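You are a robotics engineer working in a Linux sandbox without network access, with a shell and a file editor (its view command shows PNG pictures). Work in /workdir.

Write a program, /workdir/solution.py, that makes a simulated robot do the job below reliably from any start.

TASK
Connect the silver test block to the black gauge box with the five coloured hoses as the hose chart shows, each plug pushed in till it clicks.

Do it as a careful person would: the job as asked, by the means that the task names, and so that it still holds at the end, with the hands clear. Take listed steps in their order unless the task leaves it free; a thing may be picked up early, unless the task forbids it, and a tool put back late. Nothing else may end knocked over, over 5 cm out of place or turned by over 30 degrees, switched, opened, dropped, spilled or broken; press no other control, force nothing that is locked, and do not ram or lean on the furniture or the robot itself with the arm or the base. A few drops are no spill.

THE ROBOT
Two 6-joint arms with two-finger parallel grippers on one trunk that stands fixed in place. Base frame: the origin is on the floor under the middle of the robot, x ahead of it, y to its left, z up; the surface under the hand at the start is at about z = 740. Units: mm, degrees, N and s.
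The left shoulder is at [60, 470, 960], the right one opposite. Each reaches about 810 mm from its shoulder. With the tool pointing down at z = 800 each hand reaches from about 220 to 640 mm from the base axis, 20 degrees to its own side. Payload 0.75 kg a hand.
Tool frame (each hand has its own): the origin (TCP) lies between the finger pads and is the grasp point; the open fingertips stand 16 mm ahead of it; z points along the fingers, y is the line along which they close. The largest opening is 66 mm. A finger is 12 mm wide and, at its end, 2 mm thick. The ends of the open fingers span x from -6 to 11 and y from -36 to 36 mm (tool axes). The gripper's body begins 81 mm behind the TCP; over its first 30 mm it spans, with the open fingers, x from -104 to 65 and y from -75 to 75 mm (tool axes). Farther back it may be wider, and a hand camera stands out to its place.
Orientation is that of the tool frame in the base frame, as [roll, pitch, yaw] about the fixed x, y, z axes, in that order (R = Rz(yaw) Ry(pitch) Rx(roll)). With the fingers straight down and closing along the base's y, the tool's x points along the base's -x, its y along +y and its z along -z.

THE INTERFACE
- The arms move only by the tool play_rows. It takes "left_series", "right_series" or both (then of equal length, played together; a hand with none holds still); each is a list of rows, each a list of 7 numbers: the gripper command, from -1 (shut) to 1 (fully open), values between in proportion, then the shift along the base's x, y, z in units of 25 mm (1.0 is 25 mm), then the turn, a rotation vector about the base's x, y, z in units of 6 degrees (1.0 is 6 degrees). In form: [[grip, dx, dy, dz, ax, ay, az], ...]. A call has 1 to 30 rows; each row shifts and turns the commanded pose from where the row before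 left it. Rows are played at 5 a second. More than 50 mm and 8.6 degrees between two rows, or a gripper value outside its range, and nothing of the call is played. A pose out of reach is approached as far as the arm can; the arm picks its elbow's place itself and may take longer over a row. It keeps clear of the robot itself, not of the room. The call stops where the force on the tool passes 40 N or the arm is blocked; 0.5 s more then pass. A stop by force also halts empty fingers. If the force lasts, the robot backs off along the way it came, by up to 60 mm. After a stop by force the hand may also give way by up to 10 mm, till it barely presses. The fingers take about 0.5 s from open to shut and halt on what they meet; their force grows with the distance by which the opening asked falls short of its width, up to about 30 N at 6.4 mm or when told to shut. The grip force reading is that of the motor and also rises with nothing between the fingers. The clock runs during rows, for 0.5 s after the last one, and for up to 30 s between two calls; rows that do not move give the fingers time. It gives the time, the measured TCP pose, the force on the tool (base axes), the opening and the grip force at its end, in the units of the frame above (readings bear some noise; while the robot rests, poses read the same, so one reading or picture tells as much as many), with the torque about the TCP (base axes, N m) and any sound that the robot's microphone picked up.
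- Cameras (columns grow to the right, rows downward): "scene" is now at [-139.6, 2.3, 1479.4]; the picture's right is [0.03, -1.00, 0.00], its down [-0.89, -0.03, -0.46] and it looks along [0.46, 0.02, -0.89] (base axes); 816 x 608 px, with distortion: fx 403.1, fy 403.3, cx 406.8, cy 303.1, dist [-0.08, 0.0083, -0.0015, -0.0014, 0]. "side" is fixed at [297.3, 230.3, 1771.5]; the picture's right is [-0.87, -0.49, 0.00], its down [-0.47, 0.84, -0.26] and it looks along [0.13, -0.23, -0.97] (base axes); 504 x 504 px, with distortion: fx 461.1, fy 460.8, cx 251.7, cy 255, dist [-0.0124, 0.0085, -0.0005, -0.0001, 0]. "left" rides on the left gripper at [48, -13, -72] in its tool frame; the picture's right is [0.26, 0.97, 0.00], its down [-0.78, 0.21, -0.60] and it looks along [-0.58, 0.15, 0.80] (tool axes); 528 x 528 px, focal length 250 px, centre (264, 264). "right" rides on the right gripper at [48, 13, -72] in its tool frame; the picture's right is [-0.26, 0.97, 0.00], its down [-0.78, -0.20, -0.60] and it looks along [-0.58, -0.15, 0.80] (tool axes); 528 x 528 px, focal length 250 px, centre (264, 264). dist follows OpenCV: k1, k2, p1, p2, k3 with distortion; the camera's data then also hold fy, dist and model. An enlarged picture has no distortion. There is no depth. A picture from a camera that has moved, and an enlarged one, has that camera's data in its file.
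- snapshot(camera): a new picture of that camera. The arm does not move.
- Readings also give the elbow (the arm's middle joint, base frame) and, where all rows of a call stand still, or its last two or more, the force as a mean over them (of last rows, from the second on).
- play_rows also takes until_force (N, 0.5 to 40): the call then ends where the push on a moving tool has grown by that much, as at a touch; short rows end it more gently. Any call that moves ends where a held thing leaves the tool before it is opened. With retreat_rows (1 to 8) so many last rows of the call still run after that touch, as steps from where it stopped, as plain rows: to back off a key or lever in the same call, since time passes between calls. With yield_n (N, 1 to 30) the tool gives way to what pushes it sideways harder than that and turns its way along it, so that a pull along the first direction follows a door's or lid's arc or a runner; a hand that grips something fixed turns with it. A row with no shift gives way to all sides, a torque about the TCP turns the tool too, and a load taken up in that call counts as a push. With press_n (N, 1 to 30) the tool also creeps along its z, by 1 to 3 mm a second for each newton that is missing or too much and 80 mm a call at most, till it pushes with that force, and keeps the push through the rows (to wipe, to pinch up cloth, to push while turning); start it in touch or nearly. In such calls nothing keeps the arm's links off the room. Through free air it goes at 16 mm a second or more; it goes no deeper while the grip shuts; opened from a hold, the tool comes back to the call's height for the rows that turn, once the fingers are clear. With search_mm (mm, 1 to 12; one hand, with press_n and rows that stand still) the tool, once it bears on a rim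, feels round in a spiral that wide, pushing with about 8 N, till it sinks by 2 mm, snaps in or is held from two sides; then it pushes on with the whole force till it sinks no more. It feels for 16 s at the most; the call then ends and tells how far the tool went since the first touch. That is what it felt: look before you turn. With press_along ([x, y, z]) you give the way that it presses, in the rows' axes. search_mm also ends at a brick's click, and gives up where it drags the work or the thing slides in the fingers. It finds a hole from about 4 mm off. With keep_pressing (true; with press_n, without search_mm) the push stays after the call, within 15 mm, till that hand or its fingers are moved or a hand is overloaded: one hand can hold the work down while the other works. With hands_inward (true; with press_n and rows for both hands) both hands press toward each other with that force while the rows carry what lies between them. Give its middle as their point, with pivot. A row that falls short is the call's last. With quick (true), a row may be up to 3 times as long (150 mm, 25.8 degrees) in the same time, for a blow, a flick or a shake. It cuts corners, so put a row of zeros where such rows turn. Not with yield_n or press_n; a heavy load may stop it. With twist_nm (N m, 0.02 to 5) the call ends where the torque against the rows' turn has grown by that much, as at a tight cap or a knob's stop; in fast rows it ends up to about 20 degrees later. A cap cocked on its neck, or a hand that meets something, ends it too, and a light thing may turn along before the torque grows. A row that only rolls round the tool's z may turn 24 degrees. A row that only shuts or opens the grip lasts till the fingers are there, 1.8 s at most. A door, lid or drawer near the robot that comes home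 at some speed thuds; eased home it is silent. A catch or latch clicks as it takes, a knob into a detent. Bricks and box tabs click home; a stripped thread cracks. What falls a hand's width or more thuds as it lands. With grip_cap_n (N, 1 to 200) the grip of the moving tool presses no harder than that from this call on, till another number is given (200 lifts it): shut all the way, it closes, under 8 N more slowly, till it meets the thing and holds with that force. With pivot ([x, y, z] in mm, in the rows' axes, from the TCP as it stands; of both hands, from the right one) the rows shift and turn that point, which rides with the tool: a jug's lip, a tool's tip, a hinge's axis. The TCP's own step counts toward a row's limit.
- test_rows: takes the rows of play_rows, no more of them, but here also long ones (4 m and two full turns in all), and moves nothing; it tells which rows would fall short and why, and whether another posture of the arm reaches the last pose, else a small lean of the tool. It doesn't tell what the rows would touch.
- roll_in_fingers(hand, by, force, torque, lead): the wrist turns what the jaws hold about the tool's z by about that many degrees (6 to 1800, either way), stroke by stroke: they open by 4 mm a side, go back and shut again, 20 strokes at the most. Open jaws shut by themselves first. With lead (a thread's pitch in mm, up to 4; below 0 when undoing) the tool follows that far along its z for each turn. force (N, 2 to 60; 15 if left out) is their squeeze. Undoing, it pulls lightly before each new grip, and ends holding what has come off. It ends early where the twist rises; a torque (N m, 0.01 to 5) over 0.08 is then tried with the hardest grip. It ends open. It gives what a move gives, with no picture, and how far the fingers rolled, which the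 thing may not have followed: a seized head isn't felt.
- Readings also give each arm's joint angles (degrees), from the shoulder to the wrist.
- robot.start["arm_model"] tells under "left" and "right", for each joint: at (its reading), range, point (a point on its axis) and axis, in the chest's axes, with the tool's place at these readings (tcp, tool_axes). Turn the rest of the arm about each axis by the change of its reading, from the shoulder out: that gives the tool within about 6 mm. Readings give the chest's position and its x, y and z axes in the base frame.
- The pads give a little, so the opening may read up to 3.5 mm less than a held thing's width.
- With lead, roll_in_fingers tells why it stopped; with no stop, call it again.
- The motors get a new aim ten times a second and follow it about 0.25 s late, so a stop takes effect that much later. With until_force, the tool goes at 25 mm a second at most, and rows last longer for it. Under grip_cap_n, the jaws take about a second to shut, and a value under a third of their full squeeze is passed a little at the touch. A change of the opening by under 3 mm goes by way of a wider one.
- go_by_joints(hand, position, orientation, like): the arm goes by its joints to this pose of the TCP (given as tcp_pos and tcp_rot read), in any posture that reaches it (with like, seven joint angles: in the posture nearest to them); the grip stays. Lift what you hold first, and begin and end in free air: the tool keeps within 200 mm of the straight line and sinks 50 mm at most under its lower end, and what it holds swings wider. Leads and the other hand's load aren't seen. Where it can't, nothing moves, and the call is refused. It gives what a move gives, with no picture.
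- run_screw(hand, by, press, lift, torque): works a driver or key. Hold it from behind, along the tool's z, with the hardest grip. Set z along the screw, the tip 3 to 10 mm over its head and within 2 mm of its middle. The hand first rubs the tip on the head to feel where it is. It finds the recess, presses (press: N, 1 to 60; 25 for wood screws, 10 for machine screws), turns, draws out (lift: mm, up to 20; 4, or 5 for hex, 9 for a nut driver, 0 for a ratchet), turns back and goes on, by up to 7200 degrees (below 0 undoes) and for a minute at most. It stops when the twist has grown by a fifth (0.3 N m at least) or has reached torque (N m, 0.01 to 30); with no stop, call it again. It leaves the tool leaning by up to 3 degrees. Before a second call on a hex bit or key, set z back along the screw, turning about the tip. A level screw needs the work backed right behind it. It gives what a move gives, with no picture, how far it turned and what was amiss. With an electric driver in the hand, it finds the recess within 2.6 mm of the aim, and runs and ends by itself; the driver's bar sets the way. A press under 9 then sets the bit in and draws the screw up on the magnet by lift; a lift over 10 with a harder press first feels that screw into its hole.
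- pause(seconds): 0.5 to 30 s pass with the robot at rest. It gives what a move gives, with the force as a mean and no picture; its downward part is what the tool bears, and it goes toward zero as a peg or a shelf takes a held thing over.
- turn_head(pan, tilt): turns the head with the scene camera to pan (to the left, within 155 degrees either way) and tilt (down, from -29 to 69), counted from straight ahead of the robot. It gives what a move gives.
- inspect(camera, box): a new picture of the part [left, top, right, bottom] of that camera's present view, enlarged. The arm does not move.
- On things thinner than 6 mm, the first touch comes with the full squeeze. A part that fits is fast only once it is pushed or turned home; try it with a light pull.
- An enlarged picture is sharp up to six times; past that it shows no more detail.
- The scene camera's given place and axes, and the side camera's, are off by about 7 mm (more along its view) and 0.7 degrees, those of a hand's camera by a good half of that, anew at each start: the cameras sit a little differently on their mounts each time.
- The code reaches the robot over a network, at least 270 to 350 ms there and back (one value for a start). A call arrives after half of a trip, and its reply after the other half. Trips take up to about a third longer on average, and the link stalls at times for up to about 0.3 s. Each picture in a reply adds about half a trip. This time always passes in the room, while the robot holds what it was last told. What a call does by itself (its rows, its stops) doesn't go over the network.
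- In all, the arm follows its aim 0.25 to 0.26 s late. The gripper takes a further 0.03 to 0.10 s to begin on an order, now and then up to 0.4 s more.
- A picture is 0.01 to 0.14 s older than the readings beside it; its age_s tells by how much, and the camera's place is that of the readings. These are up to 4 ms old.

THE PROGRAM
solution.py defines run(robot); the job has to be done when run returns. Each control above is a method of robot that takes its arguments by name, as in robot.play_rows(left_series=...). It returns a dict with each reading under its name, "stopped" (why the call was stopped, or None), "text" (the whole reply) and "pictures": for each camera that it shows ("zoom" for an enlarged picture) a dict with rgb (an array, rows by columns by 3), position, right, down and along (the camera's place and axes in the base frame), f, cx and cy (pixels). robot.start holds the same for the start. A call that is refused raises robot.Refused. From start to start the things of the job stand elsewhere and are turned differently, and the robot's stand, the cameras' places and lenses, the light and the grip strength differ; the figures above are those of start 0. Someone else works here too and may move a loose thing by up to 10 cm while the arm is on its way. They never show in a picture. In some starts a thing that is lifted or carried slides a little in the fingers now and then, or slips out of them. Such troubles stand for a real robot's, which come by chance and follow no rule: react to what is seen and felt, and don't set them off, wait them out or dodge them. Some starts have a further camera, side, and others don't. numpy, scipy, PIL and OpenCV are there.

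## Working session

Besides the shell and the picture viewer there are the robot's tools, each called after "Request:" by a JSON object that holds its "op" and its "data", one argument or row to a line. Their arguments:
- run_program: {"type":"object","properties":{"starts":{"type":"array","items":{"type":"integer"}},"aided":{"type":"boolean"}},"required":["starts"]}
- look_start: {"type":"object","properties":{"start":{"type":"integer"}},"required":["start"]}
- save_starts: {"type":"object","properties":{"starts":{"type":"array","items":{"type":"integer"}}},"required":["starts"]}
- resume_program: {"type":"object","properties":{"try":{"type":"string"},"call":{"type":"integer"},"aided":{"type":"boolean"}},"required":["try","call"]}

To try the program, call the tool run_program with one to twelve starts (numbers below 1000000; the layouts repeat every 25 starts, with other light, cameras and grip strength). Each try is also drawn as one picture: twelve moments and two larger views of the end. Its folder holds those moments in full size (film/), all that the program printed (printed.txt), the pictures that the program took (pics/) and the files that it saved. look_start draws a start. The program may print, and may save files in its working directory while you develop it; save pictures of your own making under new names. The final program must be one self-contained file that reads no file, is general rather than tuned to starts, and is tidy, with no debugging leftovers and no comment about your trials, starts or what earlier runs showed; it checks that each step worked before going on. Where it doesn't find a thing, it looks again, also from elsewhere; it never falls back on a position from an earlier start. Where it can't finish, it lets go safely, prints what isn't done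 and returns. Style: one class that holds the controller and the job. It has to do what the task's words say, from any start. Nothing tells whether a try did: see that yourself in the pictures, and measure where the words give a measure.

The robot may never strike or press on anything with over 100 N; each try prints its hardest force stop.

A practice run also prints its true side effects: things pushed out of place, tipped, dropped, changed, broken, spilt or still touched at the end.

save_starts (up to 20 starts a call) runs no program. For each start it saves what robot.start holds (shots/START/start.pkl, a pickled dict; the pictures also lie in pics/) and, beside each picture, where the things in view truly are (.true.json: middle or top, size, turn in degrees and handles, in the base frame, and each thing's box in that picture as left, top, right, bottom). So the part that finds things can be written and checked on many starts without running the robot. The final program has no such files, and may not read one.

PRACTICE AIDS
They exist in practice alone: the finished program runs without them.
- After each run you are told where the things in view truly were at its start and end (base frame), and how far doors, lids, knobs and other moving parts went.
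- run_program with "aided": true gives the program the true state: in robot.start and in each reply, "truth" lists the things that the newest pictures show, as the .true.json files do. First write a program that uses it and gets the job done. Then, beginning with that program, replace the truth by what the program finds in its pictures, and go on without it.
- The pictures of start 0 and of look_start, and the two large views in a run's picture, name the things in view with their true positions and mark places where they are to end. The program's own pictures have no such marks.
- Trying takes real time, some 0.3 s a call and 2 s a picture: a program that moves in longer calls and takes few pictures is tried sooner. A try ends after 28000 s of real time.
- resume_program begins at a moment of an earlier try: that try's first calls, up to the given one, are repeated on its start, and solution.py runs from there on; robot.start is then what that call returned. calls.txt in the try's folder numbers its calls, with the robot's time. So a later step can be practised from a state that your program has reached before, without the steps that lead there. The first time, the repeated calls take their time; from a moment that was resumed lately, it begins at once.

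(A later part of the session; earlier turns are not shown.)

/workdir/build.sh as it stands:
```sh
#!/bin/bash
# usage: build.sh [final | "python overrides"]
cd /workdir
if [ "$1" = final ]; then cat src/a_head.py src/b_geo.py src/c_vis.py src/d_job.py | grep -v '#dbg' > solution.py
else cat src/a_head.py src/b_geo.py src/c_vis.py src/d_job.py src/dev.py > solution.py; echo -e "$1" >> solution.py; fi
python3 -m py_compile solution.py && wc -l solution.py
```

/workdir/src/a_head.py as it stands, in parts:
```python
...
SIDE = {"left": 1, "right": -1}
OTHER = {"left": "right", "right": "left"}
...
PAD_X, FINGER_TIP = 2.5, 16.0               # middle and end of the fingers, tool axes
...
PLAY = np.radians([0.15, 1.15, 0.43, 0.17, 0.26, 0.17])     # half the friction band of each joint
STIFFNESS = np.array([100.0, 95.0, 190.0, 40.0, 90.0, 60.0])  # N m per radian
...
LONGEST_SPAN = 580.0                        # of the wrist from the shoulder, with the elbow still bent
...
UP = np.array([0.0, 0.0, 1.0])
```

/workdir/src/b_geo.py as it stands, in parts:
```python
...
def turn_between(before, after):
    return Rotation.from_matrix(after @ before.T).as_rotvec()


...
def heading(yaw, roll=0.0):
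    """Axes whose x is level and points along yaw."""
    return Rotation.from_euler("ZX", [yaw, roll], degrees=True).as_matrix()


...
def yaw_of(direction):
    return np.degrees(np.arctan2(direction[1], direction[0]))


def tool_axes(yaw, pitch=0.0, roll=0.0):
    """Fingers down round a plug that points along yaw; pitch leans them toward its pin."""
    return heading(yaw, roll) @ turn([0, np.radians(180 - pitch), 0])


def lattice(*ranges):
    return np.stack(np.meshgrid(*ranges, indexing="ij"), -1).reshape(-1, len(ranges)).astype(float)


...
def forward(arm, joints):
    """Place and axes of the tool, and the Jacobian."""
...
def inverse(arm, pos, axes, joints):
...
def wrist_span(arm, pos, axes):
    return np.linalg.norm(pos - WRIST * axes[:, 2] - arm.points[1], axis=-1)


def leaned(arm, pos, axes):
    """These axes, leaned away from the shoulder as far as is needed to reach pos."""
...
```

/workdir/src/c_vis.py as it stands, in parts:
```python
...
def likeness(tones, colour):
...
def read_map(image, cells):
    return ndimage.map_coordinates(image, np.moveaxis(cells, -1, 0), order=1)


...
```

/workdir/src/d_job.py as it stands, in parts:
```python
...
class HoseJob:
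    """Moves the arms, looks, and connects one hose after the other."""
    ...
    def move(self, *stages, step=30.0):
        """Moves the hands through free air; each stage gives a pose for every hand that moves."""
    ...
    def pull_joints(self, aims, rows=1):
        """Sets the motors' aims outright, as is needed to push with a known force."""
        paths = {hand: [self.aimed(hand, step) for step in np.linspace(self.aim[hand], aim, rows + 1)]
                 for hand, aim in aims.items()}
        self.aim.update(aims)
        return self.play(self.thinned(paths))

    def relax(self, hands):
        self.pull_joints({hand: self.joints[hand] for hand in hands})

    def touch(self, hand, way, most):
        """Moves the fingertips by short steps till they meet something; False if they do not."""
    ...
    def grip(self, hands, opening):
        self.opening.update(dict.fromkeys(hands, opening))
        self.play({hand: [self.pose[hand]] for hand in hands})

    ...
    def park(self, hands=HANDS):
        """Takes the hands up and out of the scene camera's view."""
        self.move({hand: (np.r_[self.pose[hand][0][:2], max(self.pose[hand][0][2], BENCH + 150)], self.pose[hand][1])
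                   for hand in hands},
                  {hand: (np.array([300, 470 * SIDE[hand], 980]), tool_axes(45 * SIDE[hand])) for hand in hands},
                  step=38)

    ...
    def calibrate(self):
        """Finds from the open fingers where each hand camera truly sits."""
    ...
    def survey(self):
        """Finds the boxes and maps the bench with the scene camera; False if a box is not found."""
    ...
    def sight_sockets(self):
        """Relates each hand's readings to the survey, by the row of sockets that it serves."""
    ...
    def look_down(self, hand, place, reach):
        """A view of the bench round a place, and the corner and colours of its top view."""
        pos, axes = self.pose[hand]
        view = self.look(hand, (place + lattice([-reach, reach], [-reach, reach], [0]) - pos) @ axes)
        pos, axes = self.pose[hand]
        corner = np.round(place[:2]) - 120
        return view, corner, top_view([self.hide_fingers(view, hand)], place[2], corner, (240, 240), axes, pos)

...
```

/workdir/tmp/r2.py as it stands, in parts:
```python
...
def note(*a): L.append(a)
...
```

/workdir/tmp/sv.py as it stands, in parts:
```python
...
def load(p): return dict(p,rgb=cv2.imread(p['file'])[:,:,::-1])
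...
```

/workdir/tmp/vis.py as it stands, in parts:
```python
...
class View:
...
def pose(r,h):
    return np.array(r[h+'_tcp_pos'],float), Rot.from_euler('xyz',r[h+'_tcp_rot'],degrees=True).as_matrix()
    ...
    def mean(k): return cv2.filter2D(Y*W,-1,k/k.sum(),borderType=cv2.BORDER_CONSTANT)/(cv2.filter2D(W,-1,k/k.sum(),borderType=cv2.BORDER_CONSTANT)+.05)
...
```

```bash
cd /workdir; ls runs/029_start19 runs/029_start19/film; grep -v -- '-> o' runs/029_start19/dbg.txt | cut -c1-200 | head -22;  grep -v -- '-> o' runs/029_start8/dbg.txt | cut -c1-200 | head -42; cat tmp/sv.py tmp/m.py
```

```text
runs/029_start19:
calls.txt
dbg.txt
film
film.png
kept.pkl
log.pkl
o001.jpg
o002.jpg
o003.jpg
o004.jpg
o005.jpg
o006.jpg
o007.jpg
pics
printed.txt
solution.py

runs/029_start19/film:
00_0s.png
01_11s.png
02_19s.png
03_34s.png
04_47s.png
05_53s.png
06_64s.png
07_65s.png
08_75s.png
09_82s.png
10_87s.png
11_101s.png
  3.1   move left [350 250 900] err [-2.7  1.8 -1.7] [-0.28  1.27 -0.3 ]
  3.1   move right [ 350 -250  900] err [-3.  -0.6  3.9] [0.56 0.98 0.4 ]
  3.1 mount left [ 2.79 -0.32  3.51] 0.85 [-0.13 -0.28  4.66]
  3.1 mount right [-2.92 -1.06  5.08] 0.70 [-0.14 -0.2   4.86]
  9.2   move left [300 470 980] err [ 1.4 -2.1  3.5] [ 1.49  0.49 -0.39]
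  9.2   move right [ 300 -470  980] err [1.5 0.6 0.4] [-1.06  0.63  0.2 ]
 10.7 box left [480.75 217.75] -6.15 1.36 1.95
 10.7 box right [470. -97.] -0.75 1.02 1.28
 18.8   move left [440.98 222.04 871.  ] err [-0.58  3.76 -5.6 ] [-0.22  0.53  0.04]
 18.8   move right [430.   -96.48 871.  ] err [-0.6  -4.22 -9.9 ] [-0.37  0.4   0.1 ]
 18.8 row 0.87 [ 1.  14.5  3.   0.3 -1.2]
 18.8 offset left [ 1.96 16.08 -2.98]
 18.8 row 0.89 [-9.  20.5 -2.5  2.4 -0.9]
 18.8 offset right [ 8.64 19.68  5.87]
 18.8 [(array([ 529. , -343. ,  748.5]), -80.0, np.float32(1.3572938)), (array([435. , 197. , 748.5]), 100.0, np.float32(1.3127253)), (array([442. , 156. , 748.5]), 90.0, np.float32(0.82128584)), (arr
 18.8 depth 62.21
 23.1   move left [300. 250. 950.] err [ 1.7 -1.7  4.5] [ 0.09 -0.4   0.13]
 27.7   move right [ 535.04 -308.55  823.5 ] err [-2.94  2.55  0.4 ] [-1.67 -0.3   0.2 ]
 27.7 spot right [(array([10.36, -3.68]), -75.0, np.float32(1.32), np.float32(1.0))]
 27.7 lying right [ 547.46 -326.18  751.31] [-0.54  0.82 -3.06] yaw -76.81 rel [ 8.53 10.57 75.28] 22.44 q 0.74
 27.7 lying right [ 547.32 -325.59  751.98] [-0.68  1.41 -2.39] yaw 103.02 rel [ 8.81 10.54 74.43] -22.56 q 0.60
 27.7   grasp right [ 0.21 -0.36 -0.91] 28.00
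  3.1   move left [350 250 900] err [-4.3  2.2 -1.2] [-0.08  1.21 -0.32]
  3.1   move right [ 350 -250  900] err [-3.3 -2.5  3.7] [0.82 1.1  0.43]
  3.1 mount left [ 0.63 -0.25 -0.38] 0.86 [-0.18 -0.2   4.62]
  3.1 mount right [-1.82  3.6   2.27] 0.69 [-0.15 -0.21  4.77]
  9.1   move left [300 470 980] err [ 2.6 -0.3  2.2] [ 1.27  0.14 -0.19]
  9.1   move right [ 300 -470  980] err [2.3 1.9 1.4] [-0.92  0.63  0.3 ]
 10.5 box left [504. 225.] 0.00 1.26 1.80
 10.5 box right [463.   -85.75] 6.30 1.01 1.21
 18.3   move left [464. 225. 871.] err [-1.2  2.4 -6.6] [ 0.19  0.5  -0.33]
 18.3   move right [423.24 -90.14 871.  ] err [-1.84 -2.46 -9.  ] [-0.25  0.58  0.03]
 18.3 row 0.86 [-24.    5.    7.    0.   -0.6]
 18.3 offset left [24.92  5.76  2.36]
 18.3 row 0.85 [-20.5   3.5   6.    0.    0.3]
 18.3 offset right [20.81  5.38  1.84]
 18.3 [(array([449. , 238. , 748.5]), 105.0, np.float32(1.3848121)), (array([ 563. , -289. ,  748.5]), -80.0, np.float32(1.0846708)), (array([471. , 109. , 748.5]), -90.0, np.float32(0.77074087)), (ar
 18.3 depth 77.09
 22.8   move left [300. 250. 950.] err [ 1.8 -1.9  9. ] [-0.37 -0.7   0.16]
 27.6   move right [ 581.21 -268.84  823.5 ] err [-1.51  1.44 -2.9 ] [-1.87  0.23  0.07]
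 27.6 spot right [(array([ 2.19, -7.38]), -80.0, np.float32(1.15), np.float32(0.67))]
 27.6 lying right [ 584.59 -286.83  749.98] [-1.41  4.17 -0.37] yaw -78.93 rel [ 9.44  1.92 72.91] 22.00 q 0.72
 27.6 lying right [ 584.46 -286.1   750.75] [-1.54  4.9   0.41] yaw 100.93 rel [ 9.8   1.91 71.9 ] -22.34 q 0.60
 27.6 MISSED ['right']
 31.8   move right [ 576.7  -245.48  871.02] err [-1.9  -1.52 -8.82] [ 1.22 -2.76  1.67]
 31.8    TRUE yellow test plug [471.0, 245.0, 749.0] 13.00 90
 31.8    TRUE yellow test plug [584.0, -291.0, 749.0] 70.00 91
 31.8 BRACE left -65 -48.70 60
 37.8   move left [ 464.04 -136.6   794.36] err [ -3.04   3.8  -19.46] [ 0.85  1.15 -0.82]
 39.0   glide left [2.48 0.27 0.  ] err [-1.58 -1.57  0.  ] [-1  1 -1  1 -1 -1]
 39.0 touch True
 40.5   haul right [ 565. -248.  856.] lag [ 1. -2. -2.] Fest [-1. -1. -0.] F [18.8, 11.8, -1.4] 28.10
 40.5   haul left [ 462. -134.  775.] lag [-0.  0. -0.] Fest [ 0. -0. -0.] F [-4.8, 5.4, 8.1] 0.00
 41.9   haul right [ 551. -256.  842.] lag [ 1. -0. -3.] Fest [ 0. -1. -0.] F [16.5, 10.6, -2.4] 28.10
 41.9   haul left [ 462. -134.  775.] lag [-0.  0. -0.] Fest [0. 0. 0.] F [-5.8, 5.4, 8.4] 0.00
 43.4   haul right [ 534. -264.  821.] lag [ 2.  1. -2.] Fest [ 0. -1. -0.] F [15.0, 8.8, -3.8] 28.10
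 43.4   haul left [ 462. -134.  775.] lag [ 0.  0. -0.] Fest [-0.  0.  0.] F [-4.7, 4.3, 6.8] 0.00
 44.8   haul right [ 519. -271.  803.] lag [ 1.  1. -2.] Fest [ 0. -1. -0.] F [13.8, 7.7, -3.7] 28.10
 44.8   haul left [ 462. -135.  775.] lag [-0.  1. -1.] Fest [-0.  0.  0.] F [-4.6, 2.4, 6.2] 0.00
 46.3   haul right [ 504. -277.  785.] lag [ 1.  1. -1.] Fest [ 2. -0. -0.] F [13.3, 7.5, -5.1] 28.10
 46.3   haul left [ 462. -135.  776.] lag [-0.  1. -1.] Fest [-0.  1.  0.] F [-3.4, -1.1, 2.3] 0.00
 47.7   haul right [ 496. -280.  774.] lag [-1. -1. -1.] Fest [ 1. -1. -0.] F [11.2, 6.4, -4.6] 28.10
 47.7   haul left [ 461. -134.  774.] lag [1. 0. 1.] Fest [-0.  0.  0.] F [-3.4, 1.7, 3.5] 0.00
 47.7    TRUE yellow test plug [471.0, 245.0, 749.0] 13.00 90
# sv.py cols width run:t ... : survey top views (x up, y left) at the surveys nearest those times
exec(open('tmp/k.py').read())
import json
def surveys(run):
    am,log=pickle.load(open(f'runs/{run}/log.pkl','rb'))
    Z=sorted(glob.glob(f'runs/{run}/pics/*_zoom.png'),key=lambda p:int(p.split('/')[-1].split('_')[0]))
    out=[];k=0;t=0
    for n,kw,r in log:
        t=r.get('t',t)
        if n=='inspect':
            if kw['camera']=='scene':
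                p=dict(r['pics']['zoom'],file=Z[k])
                if out and out[-1][0]==t: out[-1][1].append(p)
                else: out.append((t,[p]))
            k+=1
    return out
def load(p): return dict(p,rgb=cv2.imread(p['file'])[:,:,::-1])
if __name__=='__main__':
    ims=[]
    for a in sys.argv[3:]:
        run,ts=a.split(':'); S=surveys(run)
        for t in ts.split(','):
            tt,P=min(S,key=lambda s:abs(s[0]-float(t))); V=[make_view(load(p),0) for p in P]
            for v in V: v.tones=v.rgb
            im=top_view(V,LYING_Z)[::-1,::-1,::-1]; im=np.clip(255*(im/255)**0.8,0,255).astype('uint8')
            w=int(sys.argv[2]); im=cv2.resize(im,(w,w*MAP_SIZE[0]//MAP_SIZE[1]),interpolation=cv2.INTER_AREA); cv2.putText(im,f'{run} {tt}',(3,14),0,0.5,(255,0,255)); ims.append(im)
    grid(ims,int(sys.argv[1]))
import sys,cv2,numpy as np,glob,os
# usage: m.py rundir cols size names...
d=sys.argv[1]; cols=int(sys.argv[2]); sz=int(sys.argv[3]); fs=[]
for n in sys.argv[4:]:
    fs+=sorted(glob.glob(os.path.join(d,n+'*.png'))+glob.glob(os.path.join(d,n+'*.jpg')))
ims=[]
for f in fs:
    im=cv2.imread(f); k=sz/im.shape[1]
    im=cv2.resize(im,None,fx=k,fy=k,interpolation=cv2.INTER_AREA if k<1 else cv2.INTER_CUBIC)
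    cv2.putText(im,os.path.basename(f)[:-4],(4,14),0,0.5,(255,0,255),1); ims.append(im)
H=max(i.shape[0] for i in ims)
ims=[cv2.copyMakeBorder(i,0,H-i.shape[0],0,sz-i.shape[1],0) for i in ims]
while len(ims)%cols: ims.append(np.zeros_like(ims[0]))
cv2.imwrite('tmp/a.png',np.vstack([np.hstack(ims[i:i+cols]) for i in range(0,len(ims),cols)]))
```

```bash
cd /workdir; python3 tmp/sv.py 1 1080 029_start19:10,100
```

```text
(no output)
```

View /workdir/tmp/a.png

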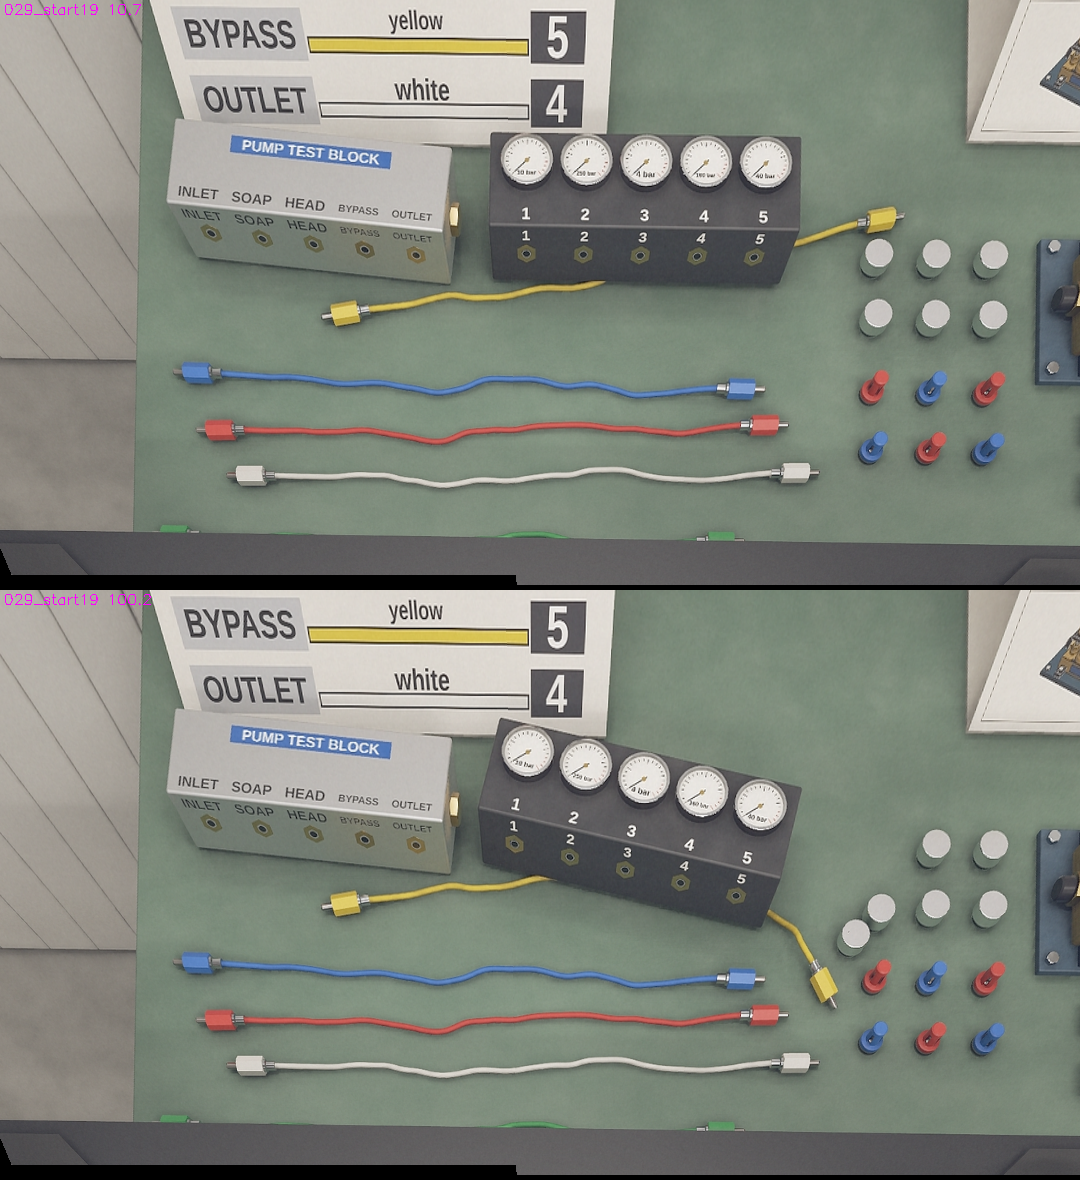

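```bash
cd /workdir; python3 tmp/sv.py 1 1080 029_start8:10 029_start4:10; python3 - <<'E'
import json,glob
for s in (4,8,19):
    f=glob.glob(f'shots/{s}/pics/*scene.true.json') or glob.glob(f'shots/{s}/*scene.true.json')
    T=json.load(open(f[0]))
    T=T if isinstance(T,list) else T.get('things',T)
    for th in T:
        if any(k in th['name'] for k in ('gauge','block','chart','yellow')): print(s,{k:v for k,v in th.items() if k not in('box',)})
E
```

```text
4 {'name': 'yellow test hose', 'centre': [578.0, 41.0, 743.0], 'corners': [[518.0, 284.0, 749.0], [639.0, -201.0, 749.0], [639.0, -201.0, 749.0], [518.0, 284.0, 749.0]], 'top_z': 749.0}
4 {'name': 'yellow test plug', 'centre': [512.0, 307.0, 749.0], 'size': [17.0, 15.0, 48.0], 'yaw': 14.0, 'tilt': 90, 'foot_top_z': [740.0, 757.0]}
4 {'name': 'yellow test plug', 'centre': [645.0, -225.0, 749.0], 'size': [17.0, 15.0, 48.0], 'yaw': -166.0, 'tilt': 90, 'foot_top_z': [740.0, 757.0]}
4 {'name': 'silver test block', 'centre': [623.0, 267.0, 773.0], 'size': [276.0, 80.0, 66.0], 'yaw': -88.0, 'tilt': 0, 'foot_top_z': [740.0, 806.0]}
8 {'name': 'yellow test hose', 'centre': [528.0, -23.0, 743.0], 'corners': [[476.0, 222.0, 749.0], [579.0, -268.0, 748.0], [579.0, -268.0, 748.0], [476.0, 222.0, 749.0]], 'top_z': 749.0}
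8 {'name': 'yellow test plug', 'centre': [471.0, 245.0, 749.0], 'size': [17.0, 15.0, 48.0], 'yaw': 13.0, 'tilt': 90, 'foot_top_z': [740.0, 757.0]}
8 {'name': 'yellow test plug', 'centre': [584.0, -291.0, 749.0], 'size': [17.0, 15.0, 48.0], 'yaw': 70.0, 'tilt': 91, 'foot_top_z': [740.0, 758.0]}
8 {'name': 'black gauge box', 'centre': [529.0, -81.0, 778.0], 'size': [290.0, 90.0, 73.0], 'yaw': -84.0, 'tilt': 2, 'foot_top_z': [740.0, 816.0]}
19 {'name': 'yellow test hose', 'centre': [491.0, -64.0, 743.0], 'corners': [[445.0, 181.0, 749.0], [538.0, -310.0, 749.0], [538.0, -310.0, 749.0], [445.0, 181.0, 749.0]], 'top_z': 749.0}
19 {'name': 'yellow test plug', 'centre': [440.0, 205.0, 749.0], 'size': [17.0, 15.0, 48.0], 'yaw': -170.0, 'tilt': 90, 'foot_top_z': [740.0, 757.0]}
19 {'name': 'yellow test plug', 'centre': [543.0, -333.0, 749.0], 'size': [17.0, 15.0, 48.0], 'yaw': 11.0, 'tilt': 90, 'foot_top_z': [740.0, 757.0]}
19 {'name': 'silver test block', 'centre': [526.0, 225.0, 773.0], 'size': [276.0, 80.0, 66.0], 'yaw': -95.0, 'tilt': 0, 'foot_top_z': [740.0, 806.0]}
```

View /workdir/tmp/a.png

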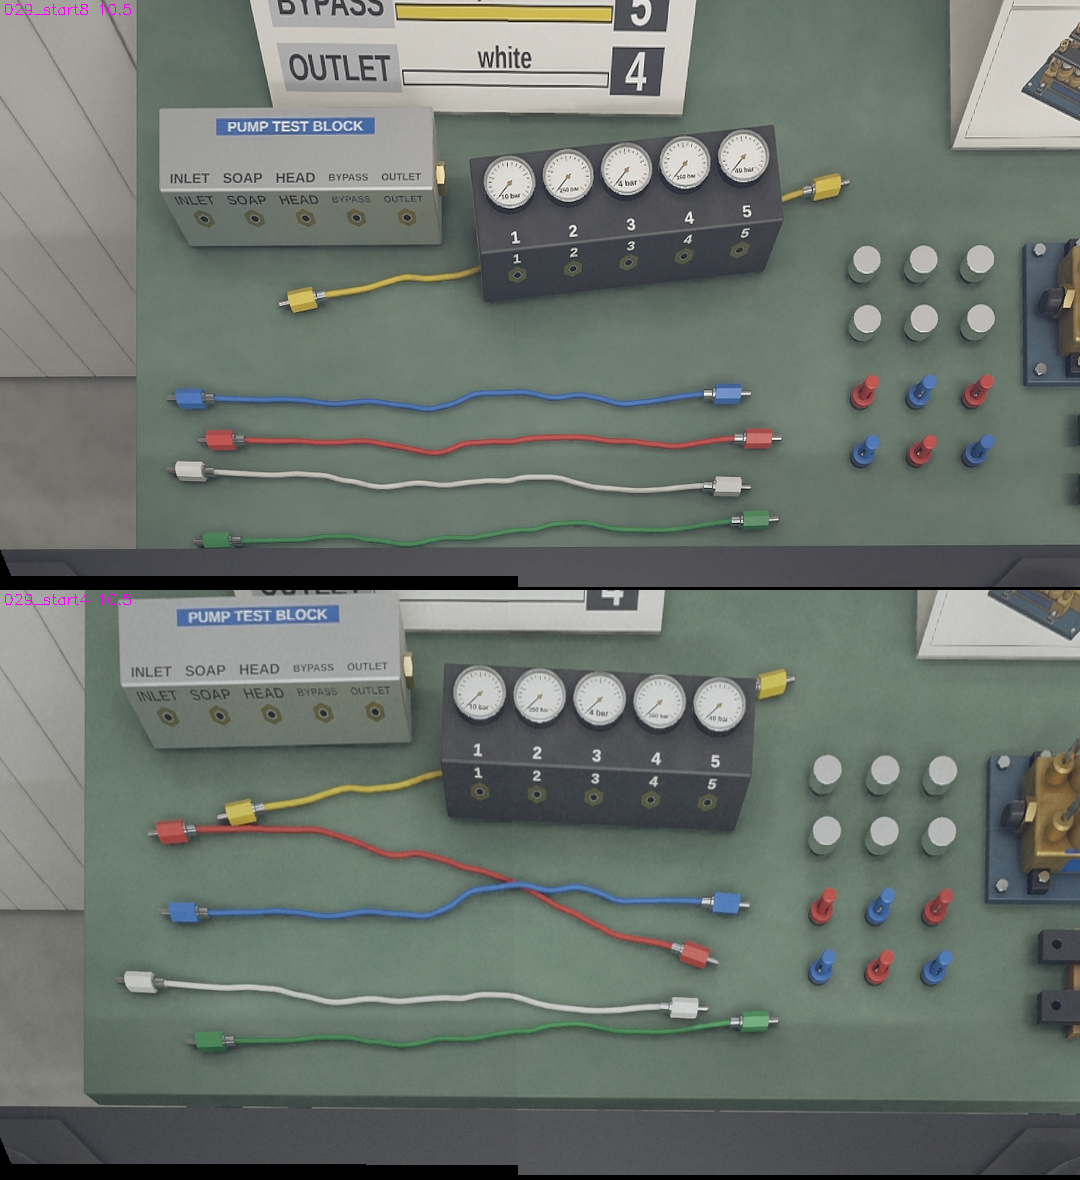

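```bash
cd /workdir; cat > tmp/exp3.py <<'E'
def tell(self):
    r = self.robot.snapshot(camera='scene')
    for th in r.get('truth') or []:
        if 'gauge' in th['name']: note('   TRUE', th['name'], th['centre'], th['yaw'], th['tilt'], th['foot_top_z'])
def spot_dial(self, hand, guess):
    view, corner, tones = self.look_down(hand, guess, 45)
    face = likeness(tones, 'bright')
    circle = np.array([heading(a)[:2, 0] for a in range(0, 360, 10)])
    mids = guess[:2] - corner + lattice(*[range(-22, 23)] * 2)
    face = cv2.GaussianBlur(face, (0, 0), 1.5)
    score = (read_map(face, mids[:, None] + 19 * circle) - read_map(face, mids[:, None] + 26 * circle)).mean(1)
    cv2.imwrite('dial%d.png' % _zooms[0], np.hstack([face * 255, np.clip(tones[..., 2] * 80 + 128, 0, 255)]))
    note('dial', mids[score.argmax()] + corner - guess[:2], score.max())
    return np.r_[mids[score.argmax()] + corner, guess[2]]
def take_dial(self, hand, i):
    box, arm = self.boxes['right'], self.arms[hand]
    top = box.pos + box.axes @ [57, 55 * (2 - i), 37] + self.offset[hand]
    yaw = yaw_of(top - arm.points[1])
    axes = leaned(arm, top + 25 * UP + 15 * heading(yaw)[:, 0], tool_axes(yaw, 5))
    note('axes', yaw, axes[:, 2])
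    self.opening[hand] = 66
    tip = axes @ [PAD_X, 0, FINGER_TIP - 4]
    self.move({hand: (top - tip - 110 * axes[:, 2], axes)}, {hand: (top - tip - 55 * axes[:, 2], axes)})
    top = spot_dial(self, hand, top)
    self.opening[hand] = 60
    self.move({hand: (top - tip - 18 * axes[:, 2], axes)}, step=12)
    top = spot_dial(self, hand, top)
    self.move({hand: (top - tip + 2 * UP, axes)}, step=6)
    note('touch', self.touch(hand, -UP, 25), self.pose[hand][0] + tip - top)
    self.relax([hand]); self.grip([hand], 0)
    note('gap', self.reply[hand + '_finger_gap'], self.reply[hand + '_ft_force'])
def _run(self):
    self.calibrate(); self.park(); self.survey(); self.sight_sockets()
    x = self.boxes['right'].pos[0]; yaw = yaw_of(self.boxes['right'].axes[:, 0])
    plan = {'left': 0} if x > 500 else {'right': 2} if yaw > 3 else {'right': 4}
    (hand, i), = plan.items()
    self.park([OTHER[hand]])
    take_dial(self, hand, i); tell(self)
    if self.reply[hand + '_finger_gap'] > 30:
        pos, axes = self.pose[hand]; q0 = self.joints[hand]; arm = self.arms[hand]
        for h in list(range(4, 61, 4)) + list(range(52, -1, -8)):
            self.pull_joints({hand: inverse(arm, pos + h * UP, axes, q0)}, 2)
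            note('lift', h, self.pose[hand][0] - pos, self.reply[hand + '_ft_force'], self.reply[hand + '_finger_gap'])
            if h in (20, 40, 60): tell(self)
            if self.reply[hand + '_finger_gap'] < 30: break
    self.relax([hand]); self.grip([hand], 66); self.move({hand: (self.pose[hand][0] - 60 * self.pose[hand][1][:, 2], self.pose[hand][1])}); tell(self)
HoseJob.run = _run
E
./build.sh "$(cat tmp/exp3.py)"
```

```text
1485 solution.py
```

Request:
{"op": "run_program", "data": {
  "starts": [4,8,19],
  "aided": true
}}

```text
start 4: the program ran to its end; ended at 52 s after 32 calls; force stops 0; side effects: none; picture: runs/030_start4/film.png
truly, at the start (base frame, mm): blue test hose middle [426.0, 91.0, 745.0]; blue test plug middle [413.0, 363.0, 747.0], turned 0.0 degrees; blue test plug middle [426.0, -182.0, 748.0], turned 176.0 degrees; green test hose middle [296.0, 62.0, 743.0]; green test plug middle [283.0, 336.0, 749.0], turned 173.0 degrees; green test plug middle [308.0, -212.0, 749.0], turned 3.0 degrees; red test hose middle [459.0, 108.0, 743.0]; red test plug middle [493.0, 376.0, 749.0], turned -175.0 degrees; red test plug middle [374.0, -152.0, 749.0], turned 158.0 degrees; yellow test hose middle [578.0, 41.0, 743.0]; yellow test plug middle [512.0, 307.0, 749.0], turned 14.0 degrees; yellow test plug middle [645.0, -225.0, 749.0], turned -166.0 degrees; white test hose middle [332.0, 133.0, 743.0]; white test plug middle [343.0, 407.0, 749.0], turned 168.0 degrees; white test plug middle [321.0, -141.0, 749.0], turned -1.0 degrees; silver test block middle [623.0, 267.0, 773.0], turned -88.0 degrees
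truly, at the end (base frame, mm): blue test hose middle [426.0, 91.0, 745.0]; blue test plug middle [413.0, 363.0, 747.0], turned 0.0 degrees; blue test plug middle [426.0, -182.0, 748.0], turned 176.0 degrees; green test hose middle [296.0, 62.0, 743.0]; green test plug middle [283.0, 336.0, 749.0], turned 173.0 degrees; green test plug middle [308.0, -212.0, 749.0], turned 3.0 degrees; red test hose middle [459.0, 108.0, 743.0]; red test plug middle [493.0, 376.0, 749.0], turned -175.0 degrees; red test plug middle [374.0, -152.0, 749.0], turned 158.0 degrees; yellow test hose middle [578.0, 41.0, 743.0]; yellow test plug middle [512.0, 307.0, 749.0], turned 13.0 degrees; yellow test plug middle [645.0, -225.0, 749.0], turned -166.0 degrees; white test hose middle [332.0, 133.0, 743.0]; white test plug middle [343.0, 407.0, 749.0], turned 168.0 degrees; white test plug middle [321.0, -141.0, 749.0], turned -1.0 degrees; black gauge box middle [550.0, -47.0, 778.0], turned -92.0 degrees
[ WARN:0@43.481] global loadsave.cpp:1063 imwrite_ Unsupported depth image for selected encoder is fallbacked to CV_8U.

start 8: the program ran to its end; ended at 52 s after 33 calls; force stops 0; side effects: none; picture: runs/030_start8/film.png
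truly, at the start (base frame, mm): blue test hose middle [371.0, 84.0, 743.0]; blue test plug middle [370.0, 358.0, 749.0], turned 1.0 degrees; blue test plug middle [372.0, -190.0, 749.0], turned 2.0 degrees; green test hose middle [233.0, 57.0, 743.0]; green test plug middle [223.0, 331.0, 749.0], turned 173.0 degrees; green test plug middle [243.0, -217.0, 749.0], turned 3.0 degrees; red test hose middle [327.0, 54.0, 743.0]; red test plug middle [327.0, 328.0, 749.0], turned 5.0 degrees; red test plug middle [326.0, -220.0, 749.0], turned 1.0 degrees; yellow test hose middle [528.0, -23.0, 743.0]; yellow test plug middle [471.0, 245.0, 749.0], turned 13.0 degrees; yellow test plug middle [584.0, -291.0, 749.0], turned 70.0 degrees; white test hose middle [286.0, 85.0, 743.0]; white test plug middle [295.0, 358.0, 749.0], turned 169.0 degrees; white test plug middle [277.0, -189.0, 749.0], turned -1.0 degrees; black gauge box middle [529.0, -81.0, 778.0], turned -84.0 degrees
truly, at the end (base frame, mm): blue test hose middle [371.0, 84.0, 743.0]; blue test plug middle [370.0, 358.0, 749.0], turned 1.0 degrees; blue test plug middle [372.0, -190.0, 749.0], turned 2.0 degrees; green test hose middle [233.0, 57.0, 743.0]; green test plug middle [223.0, 331.0, 749.0], turned 173.0 degrees; green test plug middle [243.0, -217.0, 749.0], turned 3.0 degrees; red test hose middle [327.0, 54.0, 743.0]; red test plug middle [327.0, 328.0, 749.0], turned 5.0 degrees; red test plug middle [326.0, -220.0, 749.0], turned 1.0 degrees; yellow test hose middle [528.0, -23.0, 743.0]; yellow test plug middle [471.0, 245.0, 749.0], turned 14.0 degrees; yellow test plug middle [584.0, -291.0, 749.0], turned 73.0 degrees; white test hose middle [286.0, 85.0, 743.0]; white test plug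 middle [295.0, 358.0, 749.0], turned 169.0 degrees; white test plug middle [277.0, -189.0, 749.0], turned -1.0 degrees; black gauge box middle [529.0, -81.0, 778.0], turned -84.0 degrees
[ WARN:0@40.586] global loadsave.cpp:1063 imwrite_ Unsupported depth image for selected encoder is fallbacked to CV_8U.

start 19: the program ran to its end; ended at 57 s after 35 calls; force stops 0; side effects: none; picture: runs/030_start19/film.png
truly, at the start (base frame, mm): blue test hose middle [374.0, 78.0, 743.0]; blue test plug middle [378.0, 352.0, 749.0], turned 0.0 degrees; blue test plug middle [370.0, -196.0, 749.0], turned 1.0 degrees; green test hose middle [215.0, 97.0, 743.0]; green test plug middle [214.0, 371.0, 749.0], turned 171.0 degrees; green test plug middle [216.0, -177.0, 749.0], turned 1.0 degrees; red test hose middle [327.0, 54.0, 743.0]; red test plug middle [321.0, 328.0, 749.0], turned 6.0 degrees; red test plug middle [334.0, -220.0, 749.0], turned 2.0 degrees; yellow test hose middle [491.0, -64.0, 743.0]; yellow test plug middle [440.0, 205.0, 749.0], turned -170.0 degrees; yellow test plug middle [543.0, -333.0, 749.0], turned 11.0 degrees; white test hose middle [280.0, 23.0, 743.0]; white test plug middle [275.0, 297.0, 749.0], turned 172.0 degrees; white test plug middle [286.0, -251.0, 749.0], turned 2.0 degrees; silver test block middle [526.0, 225.0, 773.0], turned -95.0 degrees
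truly, at the end (base frame, mm): blue test hose middle [374.0, 78.0, 743.0]; blue test plug middle [378.0, 352.0, 749.0], turned 0.0 degrees; blue test plug middle [370.0, -196.0, 749.0], turned 1.0 degrees; green test hose middle [215.0, 97.0, 743.0]; green test plug middle [214.0, 371.0, 749.0], turned 171.0 degrees; green test plug middle [216.0, -177.0, 749.0], turned 1.0 degrees; red test hose middle [327.0, 54.0, 743.0]; red test plug middle [321.0, 328.0, 749.0], turned 6.0 degrees; red test plug middle [334.0, -220.0, 749.0], turned 2.0 degrees; yellow test hose middle [491.0, -64.0, 743.0]; yellow test plug middle [440.0, 205.0, 749.0], turned -170.0 degrees; yellow test plug middle [543.0, -333.0, 749.0], turned 11.0 degrees; white test hose middle [280.0, 23.0, 743.0]; white test plug middle [275.0, 297.0, 749.0], turned 172.0 degrees; white test plug middle [286.0, -251.0, 749.0], turned 2.0 degrees; black gauge box middle [529.0, -89.0, 778.0], turned -88.0 degrees
[ WARN:0@42.309] global loadsave.cpp:1063 imwrite_ Unsupported depth image for selected encoder is fallbacked to CV_8U.
```

```bash
cd /workdir; for s in 4 8 19; do echo == $s; grep -v -- '-> o' runs/030_start$s/dbg.txt | cut -c1-150 | tail -n +15 | grep -v glide; done; python3 - <<'E'
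import cv2,glob,numpy as np
ims=[]
for s in (4,8,19):
    Z=sorted(glob.glob(f'runs/030_start{s}/pics/*_zoom.png'),key=lambda p:int(p.split('/')[-1].split('_')[0]))[-2:]
    ims.append(np.vstack([cv2.resize(cv2.imread(z),(400,400)) for z in Z]))
cv2.imwrite('tmp/a.png',np.hstack(ims))
E
```

```text
== 4
 24.7   move right [ 300 -470  980] err [ 1.8  4.5 14.3] [ 0.13 -1.41 -0.59]
 24.7 axes -38.81 [ 0.35 -0.28 -0.89]
 27.9   move left [545.76  79.38 874.48] err [-1.26  0.62 -6.98] [-0.39  1.08 -0.48]
 27.9 dial [ 0. -1.] 0.86
 30.4   move left [558.85  67.85 841.51] err [0.25 0.65 1.39] [ 0.2  -0.03  0.2 ]
 30.4 dial [-1.  0.] 0.76
 32.8   move left [564.22  62.73 827.47] err [-0.32 -0.83  0.13] [-0.38 -0.33 -0.14]
 35.2 touch True [ 0.78 -1.23  0.23]
 38.3 gap 47.00 [-7.1, 4.4, 1.4]
 38.3    TRUE black gauge box [551.0, -47.0, 777.0] -92.00 0 [740.0, 815.0]
 40.2 lift 4 [-0.4  0.1  0.2] [2.0, -1.6, -1.7] 47.00
 41.7 lift 8 [-0.7  0.   0.1] [-3.5, 2.5, -4.8] 47.00
 43.1 lift 12 [-1.7  0.3  0.4] [-2.9, 1.3, -7.4] 47.00
 44.5 lift 16 [-2.6  0.8  0.2] [-0.4, -0.2, -7.7] 47.00
 46.4 STOPPED stopped in row 3 (left hand): the held thing left the tool; the commanded pose is now the measured one
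 46.4 lift 20 [-0.5  4.8  4.1] [3.6, -2.7, -0.1] 0.00
 46.4    TRUE black gauge box [550.0, -47.0, 778.0] -92.00 1 [740.0, 815.0]
 51.4   move left [544.49  81.3  886.6 ] err [ 0.51 -1.1  -3.7 ] [0.06 0.08 0.  ]
 51.4    TRUE black gauge box [550.0, -47.0, 778.0] -92.00 1 [740.0, 815.0]
== 8
 23.6   move left [300 470 980] err [ 0.6 -3.6 10.4] [ 0.28 -0.99  0.1 ]
 23.6 axes 39.55 [ 0.24  0.2  -0.95]
 26.6   move right [525.76 -85.28 879.2 ] err [-1.86 -0.42 -4.7 ] [0.72 1.37 0.02]
 26.6 dial [ 0. -4.] 0.63
 29.0   move right [534.81 -81.8  844.11] err [-0.71  1.1  -0.41] [-0.   -0.    0.05]
 29.0 dial [-1.  0.] 0.51
 31.4   move right [538.22 -78.16 829.04] err [-1.02 -0.04 -0.04] [-0.06  0.08  0.05]
 33.8 touch True [-0.72  0.16 -0.84]
 36.8 gap 47.50 [0.1, -0.8, 1.6]
 36.8    TRUE black gauge box [529.0, -81.0, 778.0] -84.00 2 [740.0, 816.0]
 38.8 lift 4 [-0.4 -0.1  0.2] [-4.2, -3.4, -3.2] 47.50
 40.3 lift 8 [-1.  -0.1  0.5] [-1.4, -0.1, -7.4] 47.50
 41.7 lift 12 [-1.2 -0.1  0.9] [-1.7, -1.1, -11.4] 47.50
 43.1 lift 16 [-1.6 -0.3  1.4] [-2.3, -1.9, -13.0] 47.50
 44.6 lift 20 [-2.5 -1.2  2.4] [-3.8, -2.1, -10.3] 47.50
 44.6    TRUE black gauge box [529.0, -81.0, 778.0] -84.00 2 [740.0, 816.0]
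 46.6 STOPPED stopped in row 3 (right hand): the held thing left the tool; the commanded pose is now the measured one
 46.6 lift 24 [-1.3 -3.1  8.8] [2.3, 2.7, 1.2] 0.00
 51.0   move right [521.88 -92.38 891.65] err [ 1.32  1.48 -6.55] [-0.31  0.52 -0.07]
 51.0    TRUE black gauge box [529.0, -81.0, 778.0] -84.00 2 [740.0, 816.0]
== 19
 24.1   move left [300 470 980] err [ 2.1 -4.4  8.9] [ 0.35 -1.48  0.09]
 24.1 axes 30.64 [ 0.07  0.04 -1.  ]
 27.2   move right [ 532.02 -190.25  885.06] err [ 0.58  1.95 -1.06] [ 1.1   0.88 -0.53]
 27.2 dial [ -1. -10.] 0.41
 29.8   move right [ 533.79 -198.61  848.2 ] err [-3.19 -0.79 -0.8 ] [-0.15  0.26  0.26]
 29.8 dial [-3. -1.] 0.31
 32.3   move right [ 532.14 -198.81  832.27] err [ 0.46 -0.19  0.13] [-0.02  0.22  0.06]
 37.5 touch True [-0.14 -0.79 -6.77]
 40.5 gap 47.10 [-7.6, -1.8, 0.2]
 40.5    TRUE black gauge box [524.0, -89.0, 778.0] -90.00 2 [740.0, 816.0]
 42.6 lift 4 [-0.2  0.2  0.4] [1.7, 2.3, -1.0] 46.70
 44.1 lift 8 [-0.3  0.2  0.4] [3.0, 2.8, -2.5] 46.70
 45.6 lift 12 [-2.3 -0.7  0.8] [-1.7, -0.5, -4.1] 45.60
 47.0 lift 16 [-3.4 -1.5  1.3] [-4.6, -2.3, -4.2] 44.80
 48.6 lift 20 [-3.7 -1.7  1.7] [0.9, 1.2, -5.8] 44.50
 48.6    TRUE black gauge box [524.0, -89.0, 778.0] -90.00 1 [740.0, 816.0]
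 51.9 STOPPED stopped in row 3 (right hand): the held thing left the tool; the commanded pose is now the measured one
 51.9 lift 24 [-2.3 -3.9  7. ] [7.5, 4.4, 1.4] 0.00
 52.9 STOPPED stopped in row 1 (right hand): the held thing left the tool; the commanded pose is now the measured one
 56.1   move right [ 525.95 -202.62  891.51] err [ 0.25  0.62 -5.31] [-0.25  0.43 -0.  ]
 56.1    TRUE black gauge box [529.0, -89.0, 778.0] -88.00 1 [740.0, 815.0]
```

View /workdir/tmp/a.png

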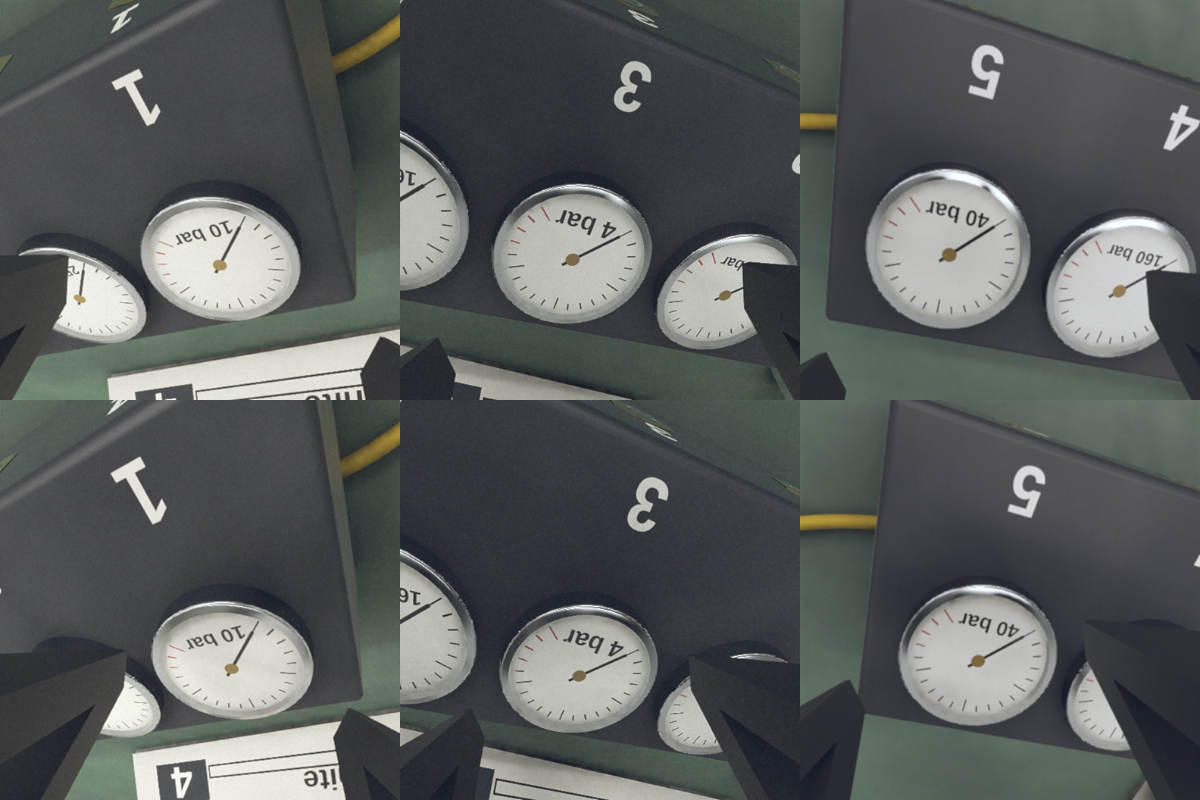

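```bash
cd /workdir; cat > tmp/exp4.py <<'E'
def tell(self):
    r = self.robot.snapshot(camera='scene')
    for th in r.get('truth') or []:
        if 'gauge' in th['name']: note('   TRUE', th['name'], th['centre'], th['yaw'], th['tilt'], th['foot_top_z'])
def spot_dial(self, hand, guess):
    view, corner, tones = self.look_down(hand, guess, 45)
    circle = np.array([heading(a)[:2, 0] for a in range(0, 360, 10)])
    mids = guess[:2] - corner + lattice(*[range(-22, 23)] * 2)
    face = cv2.GaussianBlur(tones[..., 2], (0, 0), 1.5)
    score = np.median(read_map(face, mids[:, None] + 19 * circle) - read_map(face, mids[:, None] + 26 * circle), 1)
    score = (read_map(face, mids[:, None] + 20 * circle) - read_map(face, mids[:, None] + 26 * circle)).mean(1)
    note('dial', mids[score.argmax()] + corner - guess[:2], score.max())
    return np.r_[mids[score.argmax()] + corner, guess[2]]
def roll_box(self, hand, shift):
    box, arm = self.boxes['right'], self.arms[hand]
    top, pivot = (box.pos + box.axes @ [57, k * SIDE[hand], 37] + self.offset[hand] for k in (110, -100))
    angle = -SIDE[hand] * np.degrees(shift / 210)
    def arc(part, pos, axes):
        r = heading(part * angle)
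        return pivot + r @ (pos - pivot), r @ axes
    def cost(c):
        axes = tool_axes(yaw_of(box.axes[:, 0]) - SIDE[hand] * (90 - c[0]), c[1])
        over = max(wrist_span(arm, *arc(p, top + 12 * UP, axes)) for p in (0, 1)) - (LONGEST_SPAN - 8)
        return 10 * max(over, 0) + c[0] ** 2 + 0.6 * c[1] ** 2
    c = min(lattice(range(0, 61, 5), range(0, 46, 5)), key=cost)
    axes = tool_axes(yaw_of(box.axes[:, 0]) - SIDE[hand] * (90 - c[0]), c[1])
    note('axes', c, cost(c), axes[:, 2])
    self.opening[hand] = 66
    tip = axes @ [PAD_X + 3 * c[1] / 45, 0, FINGER_TIP - 4]
    self.move({hand: (top - tip - 80 * axes[:, 2] + 40 * UP, axes)}, {hand: (top - tip - 45 * axes[:, 2] + 10 * UP, axes)})
    top = spot_dial(self, hand, top)
    self.opening[hand] = 60
    self.move({hand: (top - tip - 10 * axes[:, 2] + 12 * UP, axes)}, step=12)
    top = spot_dial(self, hand, top)
    self.move({hand: (top - tip + 9 * UP, axes)}, {hand: (top - tip + 3 * UP, axes)}, step=6)
    note('touch', self.touch(hand, -UP, 25), self.pose[hand][0] + tip - top)
    self.relax([hand]); self.grip([hand], 0)
    note('gap', self.reply[hand + '_finger_gap'], self.reply[hand + '_ft_force']); tell(self)
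    start, q = self.pose[hand], self.joints[hand]
    n = int(abs(shift) / 8)
    for part in np.linspace(0, 1, n + 1)[1:]:
        goal = arc(part, *start)
        way = heading(part * angle) @ box.axes[:, 0] * np.sign(shift)
        q, before = inverse(arm, *goal, q), q
        lead = forward(arm, q)[2][:3].T @ (10 * way - 4 * UP) / 1000 / STIFFNESS + PLAY * np.sign(q - before)
        ok = self.pull_joints({hand: q + lead}, 3)
        note('roll', round(part, 2), (self.pose[hand][0] - goal[0]) @ heading(part * angle) @ box.axes, np.degrees(turn_between(goal[1], self.pose[hand][1])), self.reply[hand + '_ft_force'], self.reply[hand + '_finger_gap'])
        if not ok: break
    self.relax([hand]); self.grip([hand], 60); self.move({hand: (self.pose[hand][0] - 30 * self.pose[hand][1][:, 2] + 30 * UP, self.pose[hand][1])}); tell(self)
def _run(self):
    self.calibrate(); self.park(); self.survey(); self.sight_sockets()
    x = self.boxes['right'].pos[0]; yaw = yaw_of(self.boxes['right'].axes[:, 0])
    hand, shift = ('left', -95) if x > 488 else ('left', -105) if yaw > 3 else ('right', 85)
    self.park([OTHER[hand]])
    roll_box(self, hand, shift)
    self.park(); self.survey()
HoseJob.run = _run
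E
./build.sh "$(cat tmp/exp4.py)"; grep 'box right' runs/030_start*/dbg.txt
```

```text
1495 solution.py
runs/030_start19/dbg.txt: 10.7 box right [470. -97.] -0.75 1.02 1.28
runs/030_start4/dbg.txt: 10.5 box right [517.75 -52.25] -2.70 1.15 1.34
runs/030_start8/dbg.txt: 10.5 box right [463.   -85.75] 6.30 1.01 1.21
```

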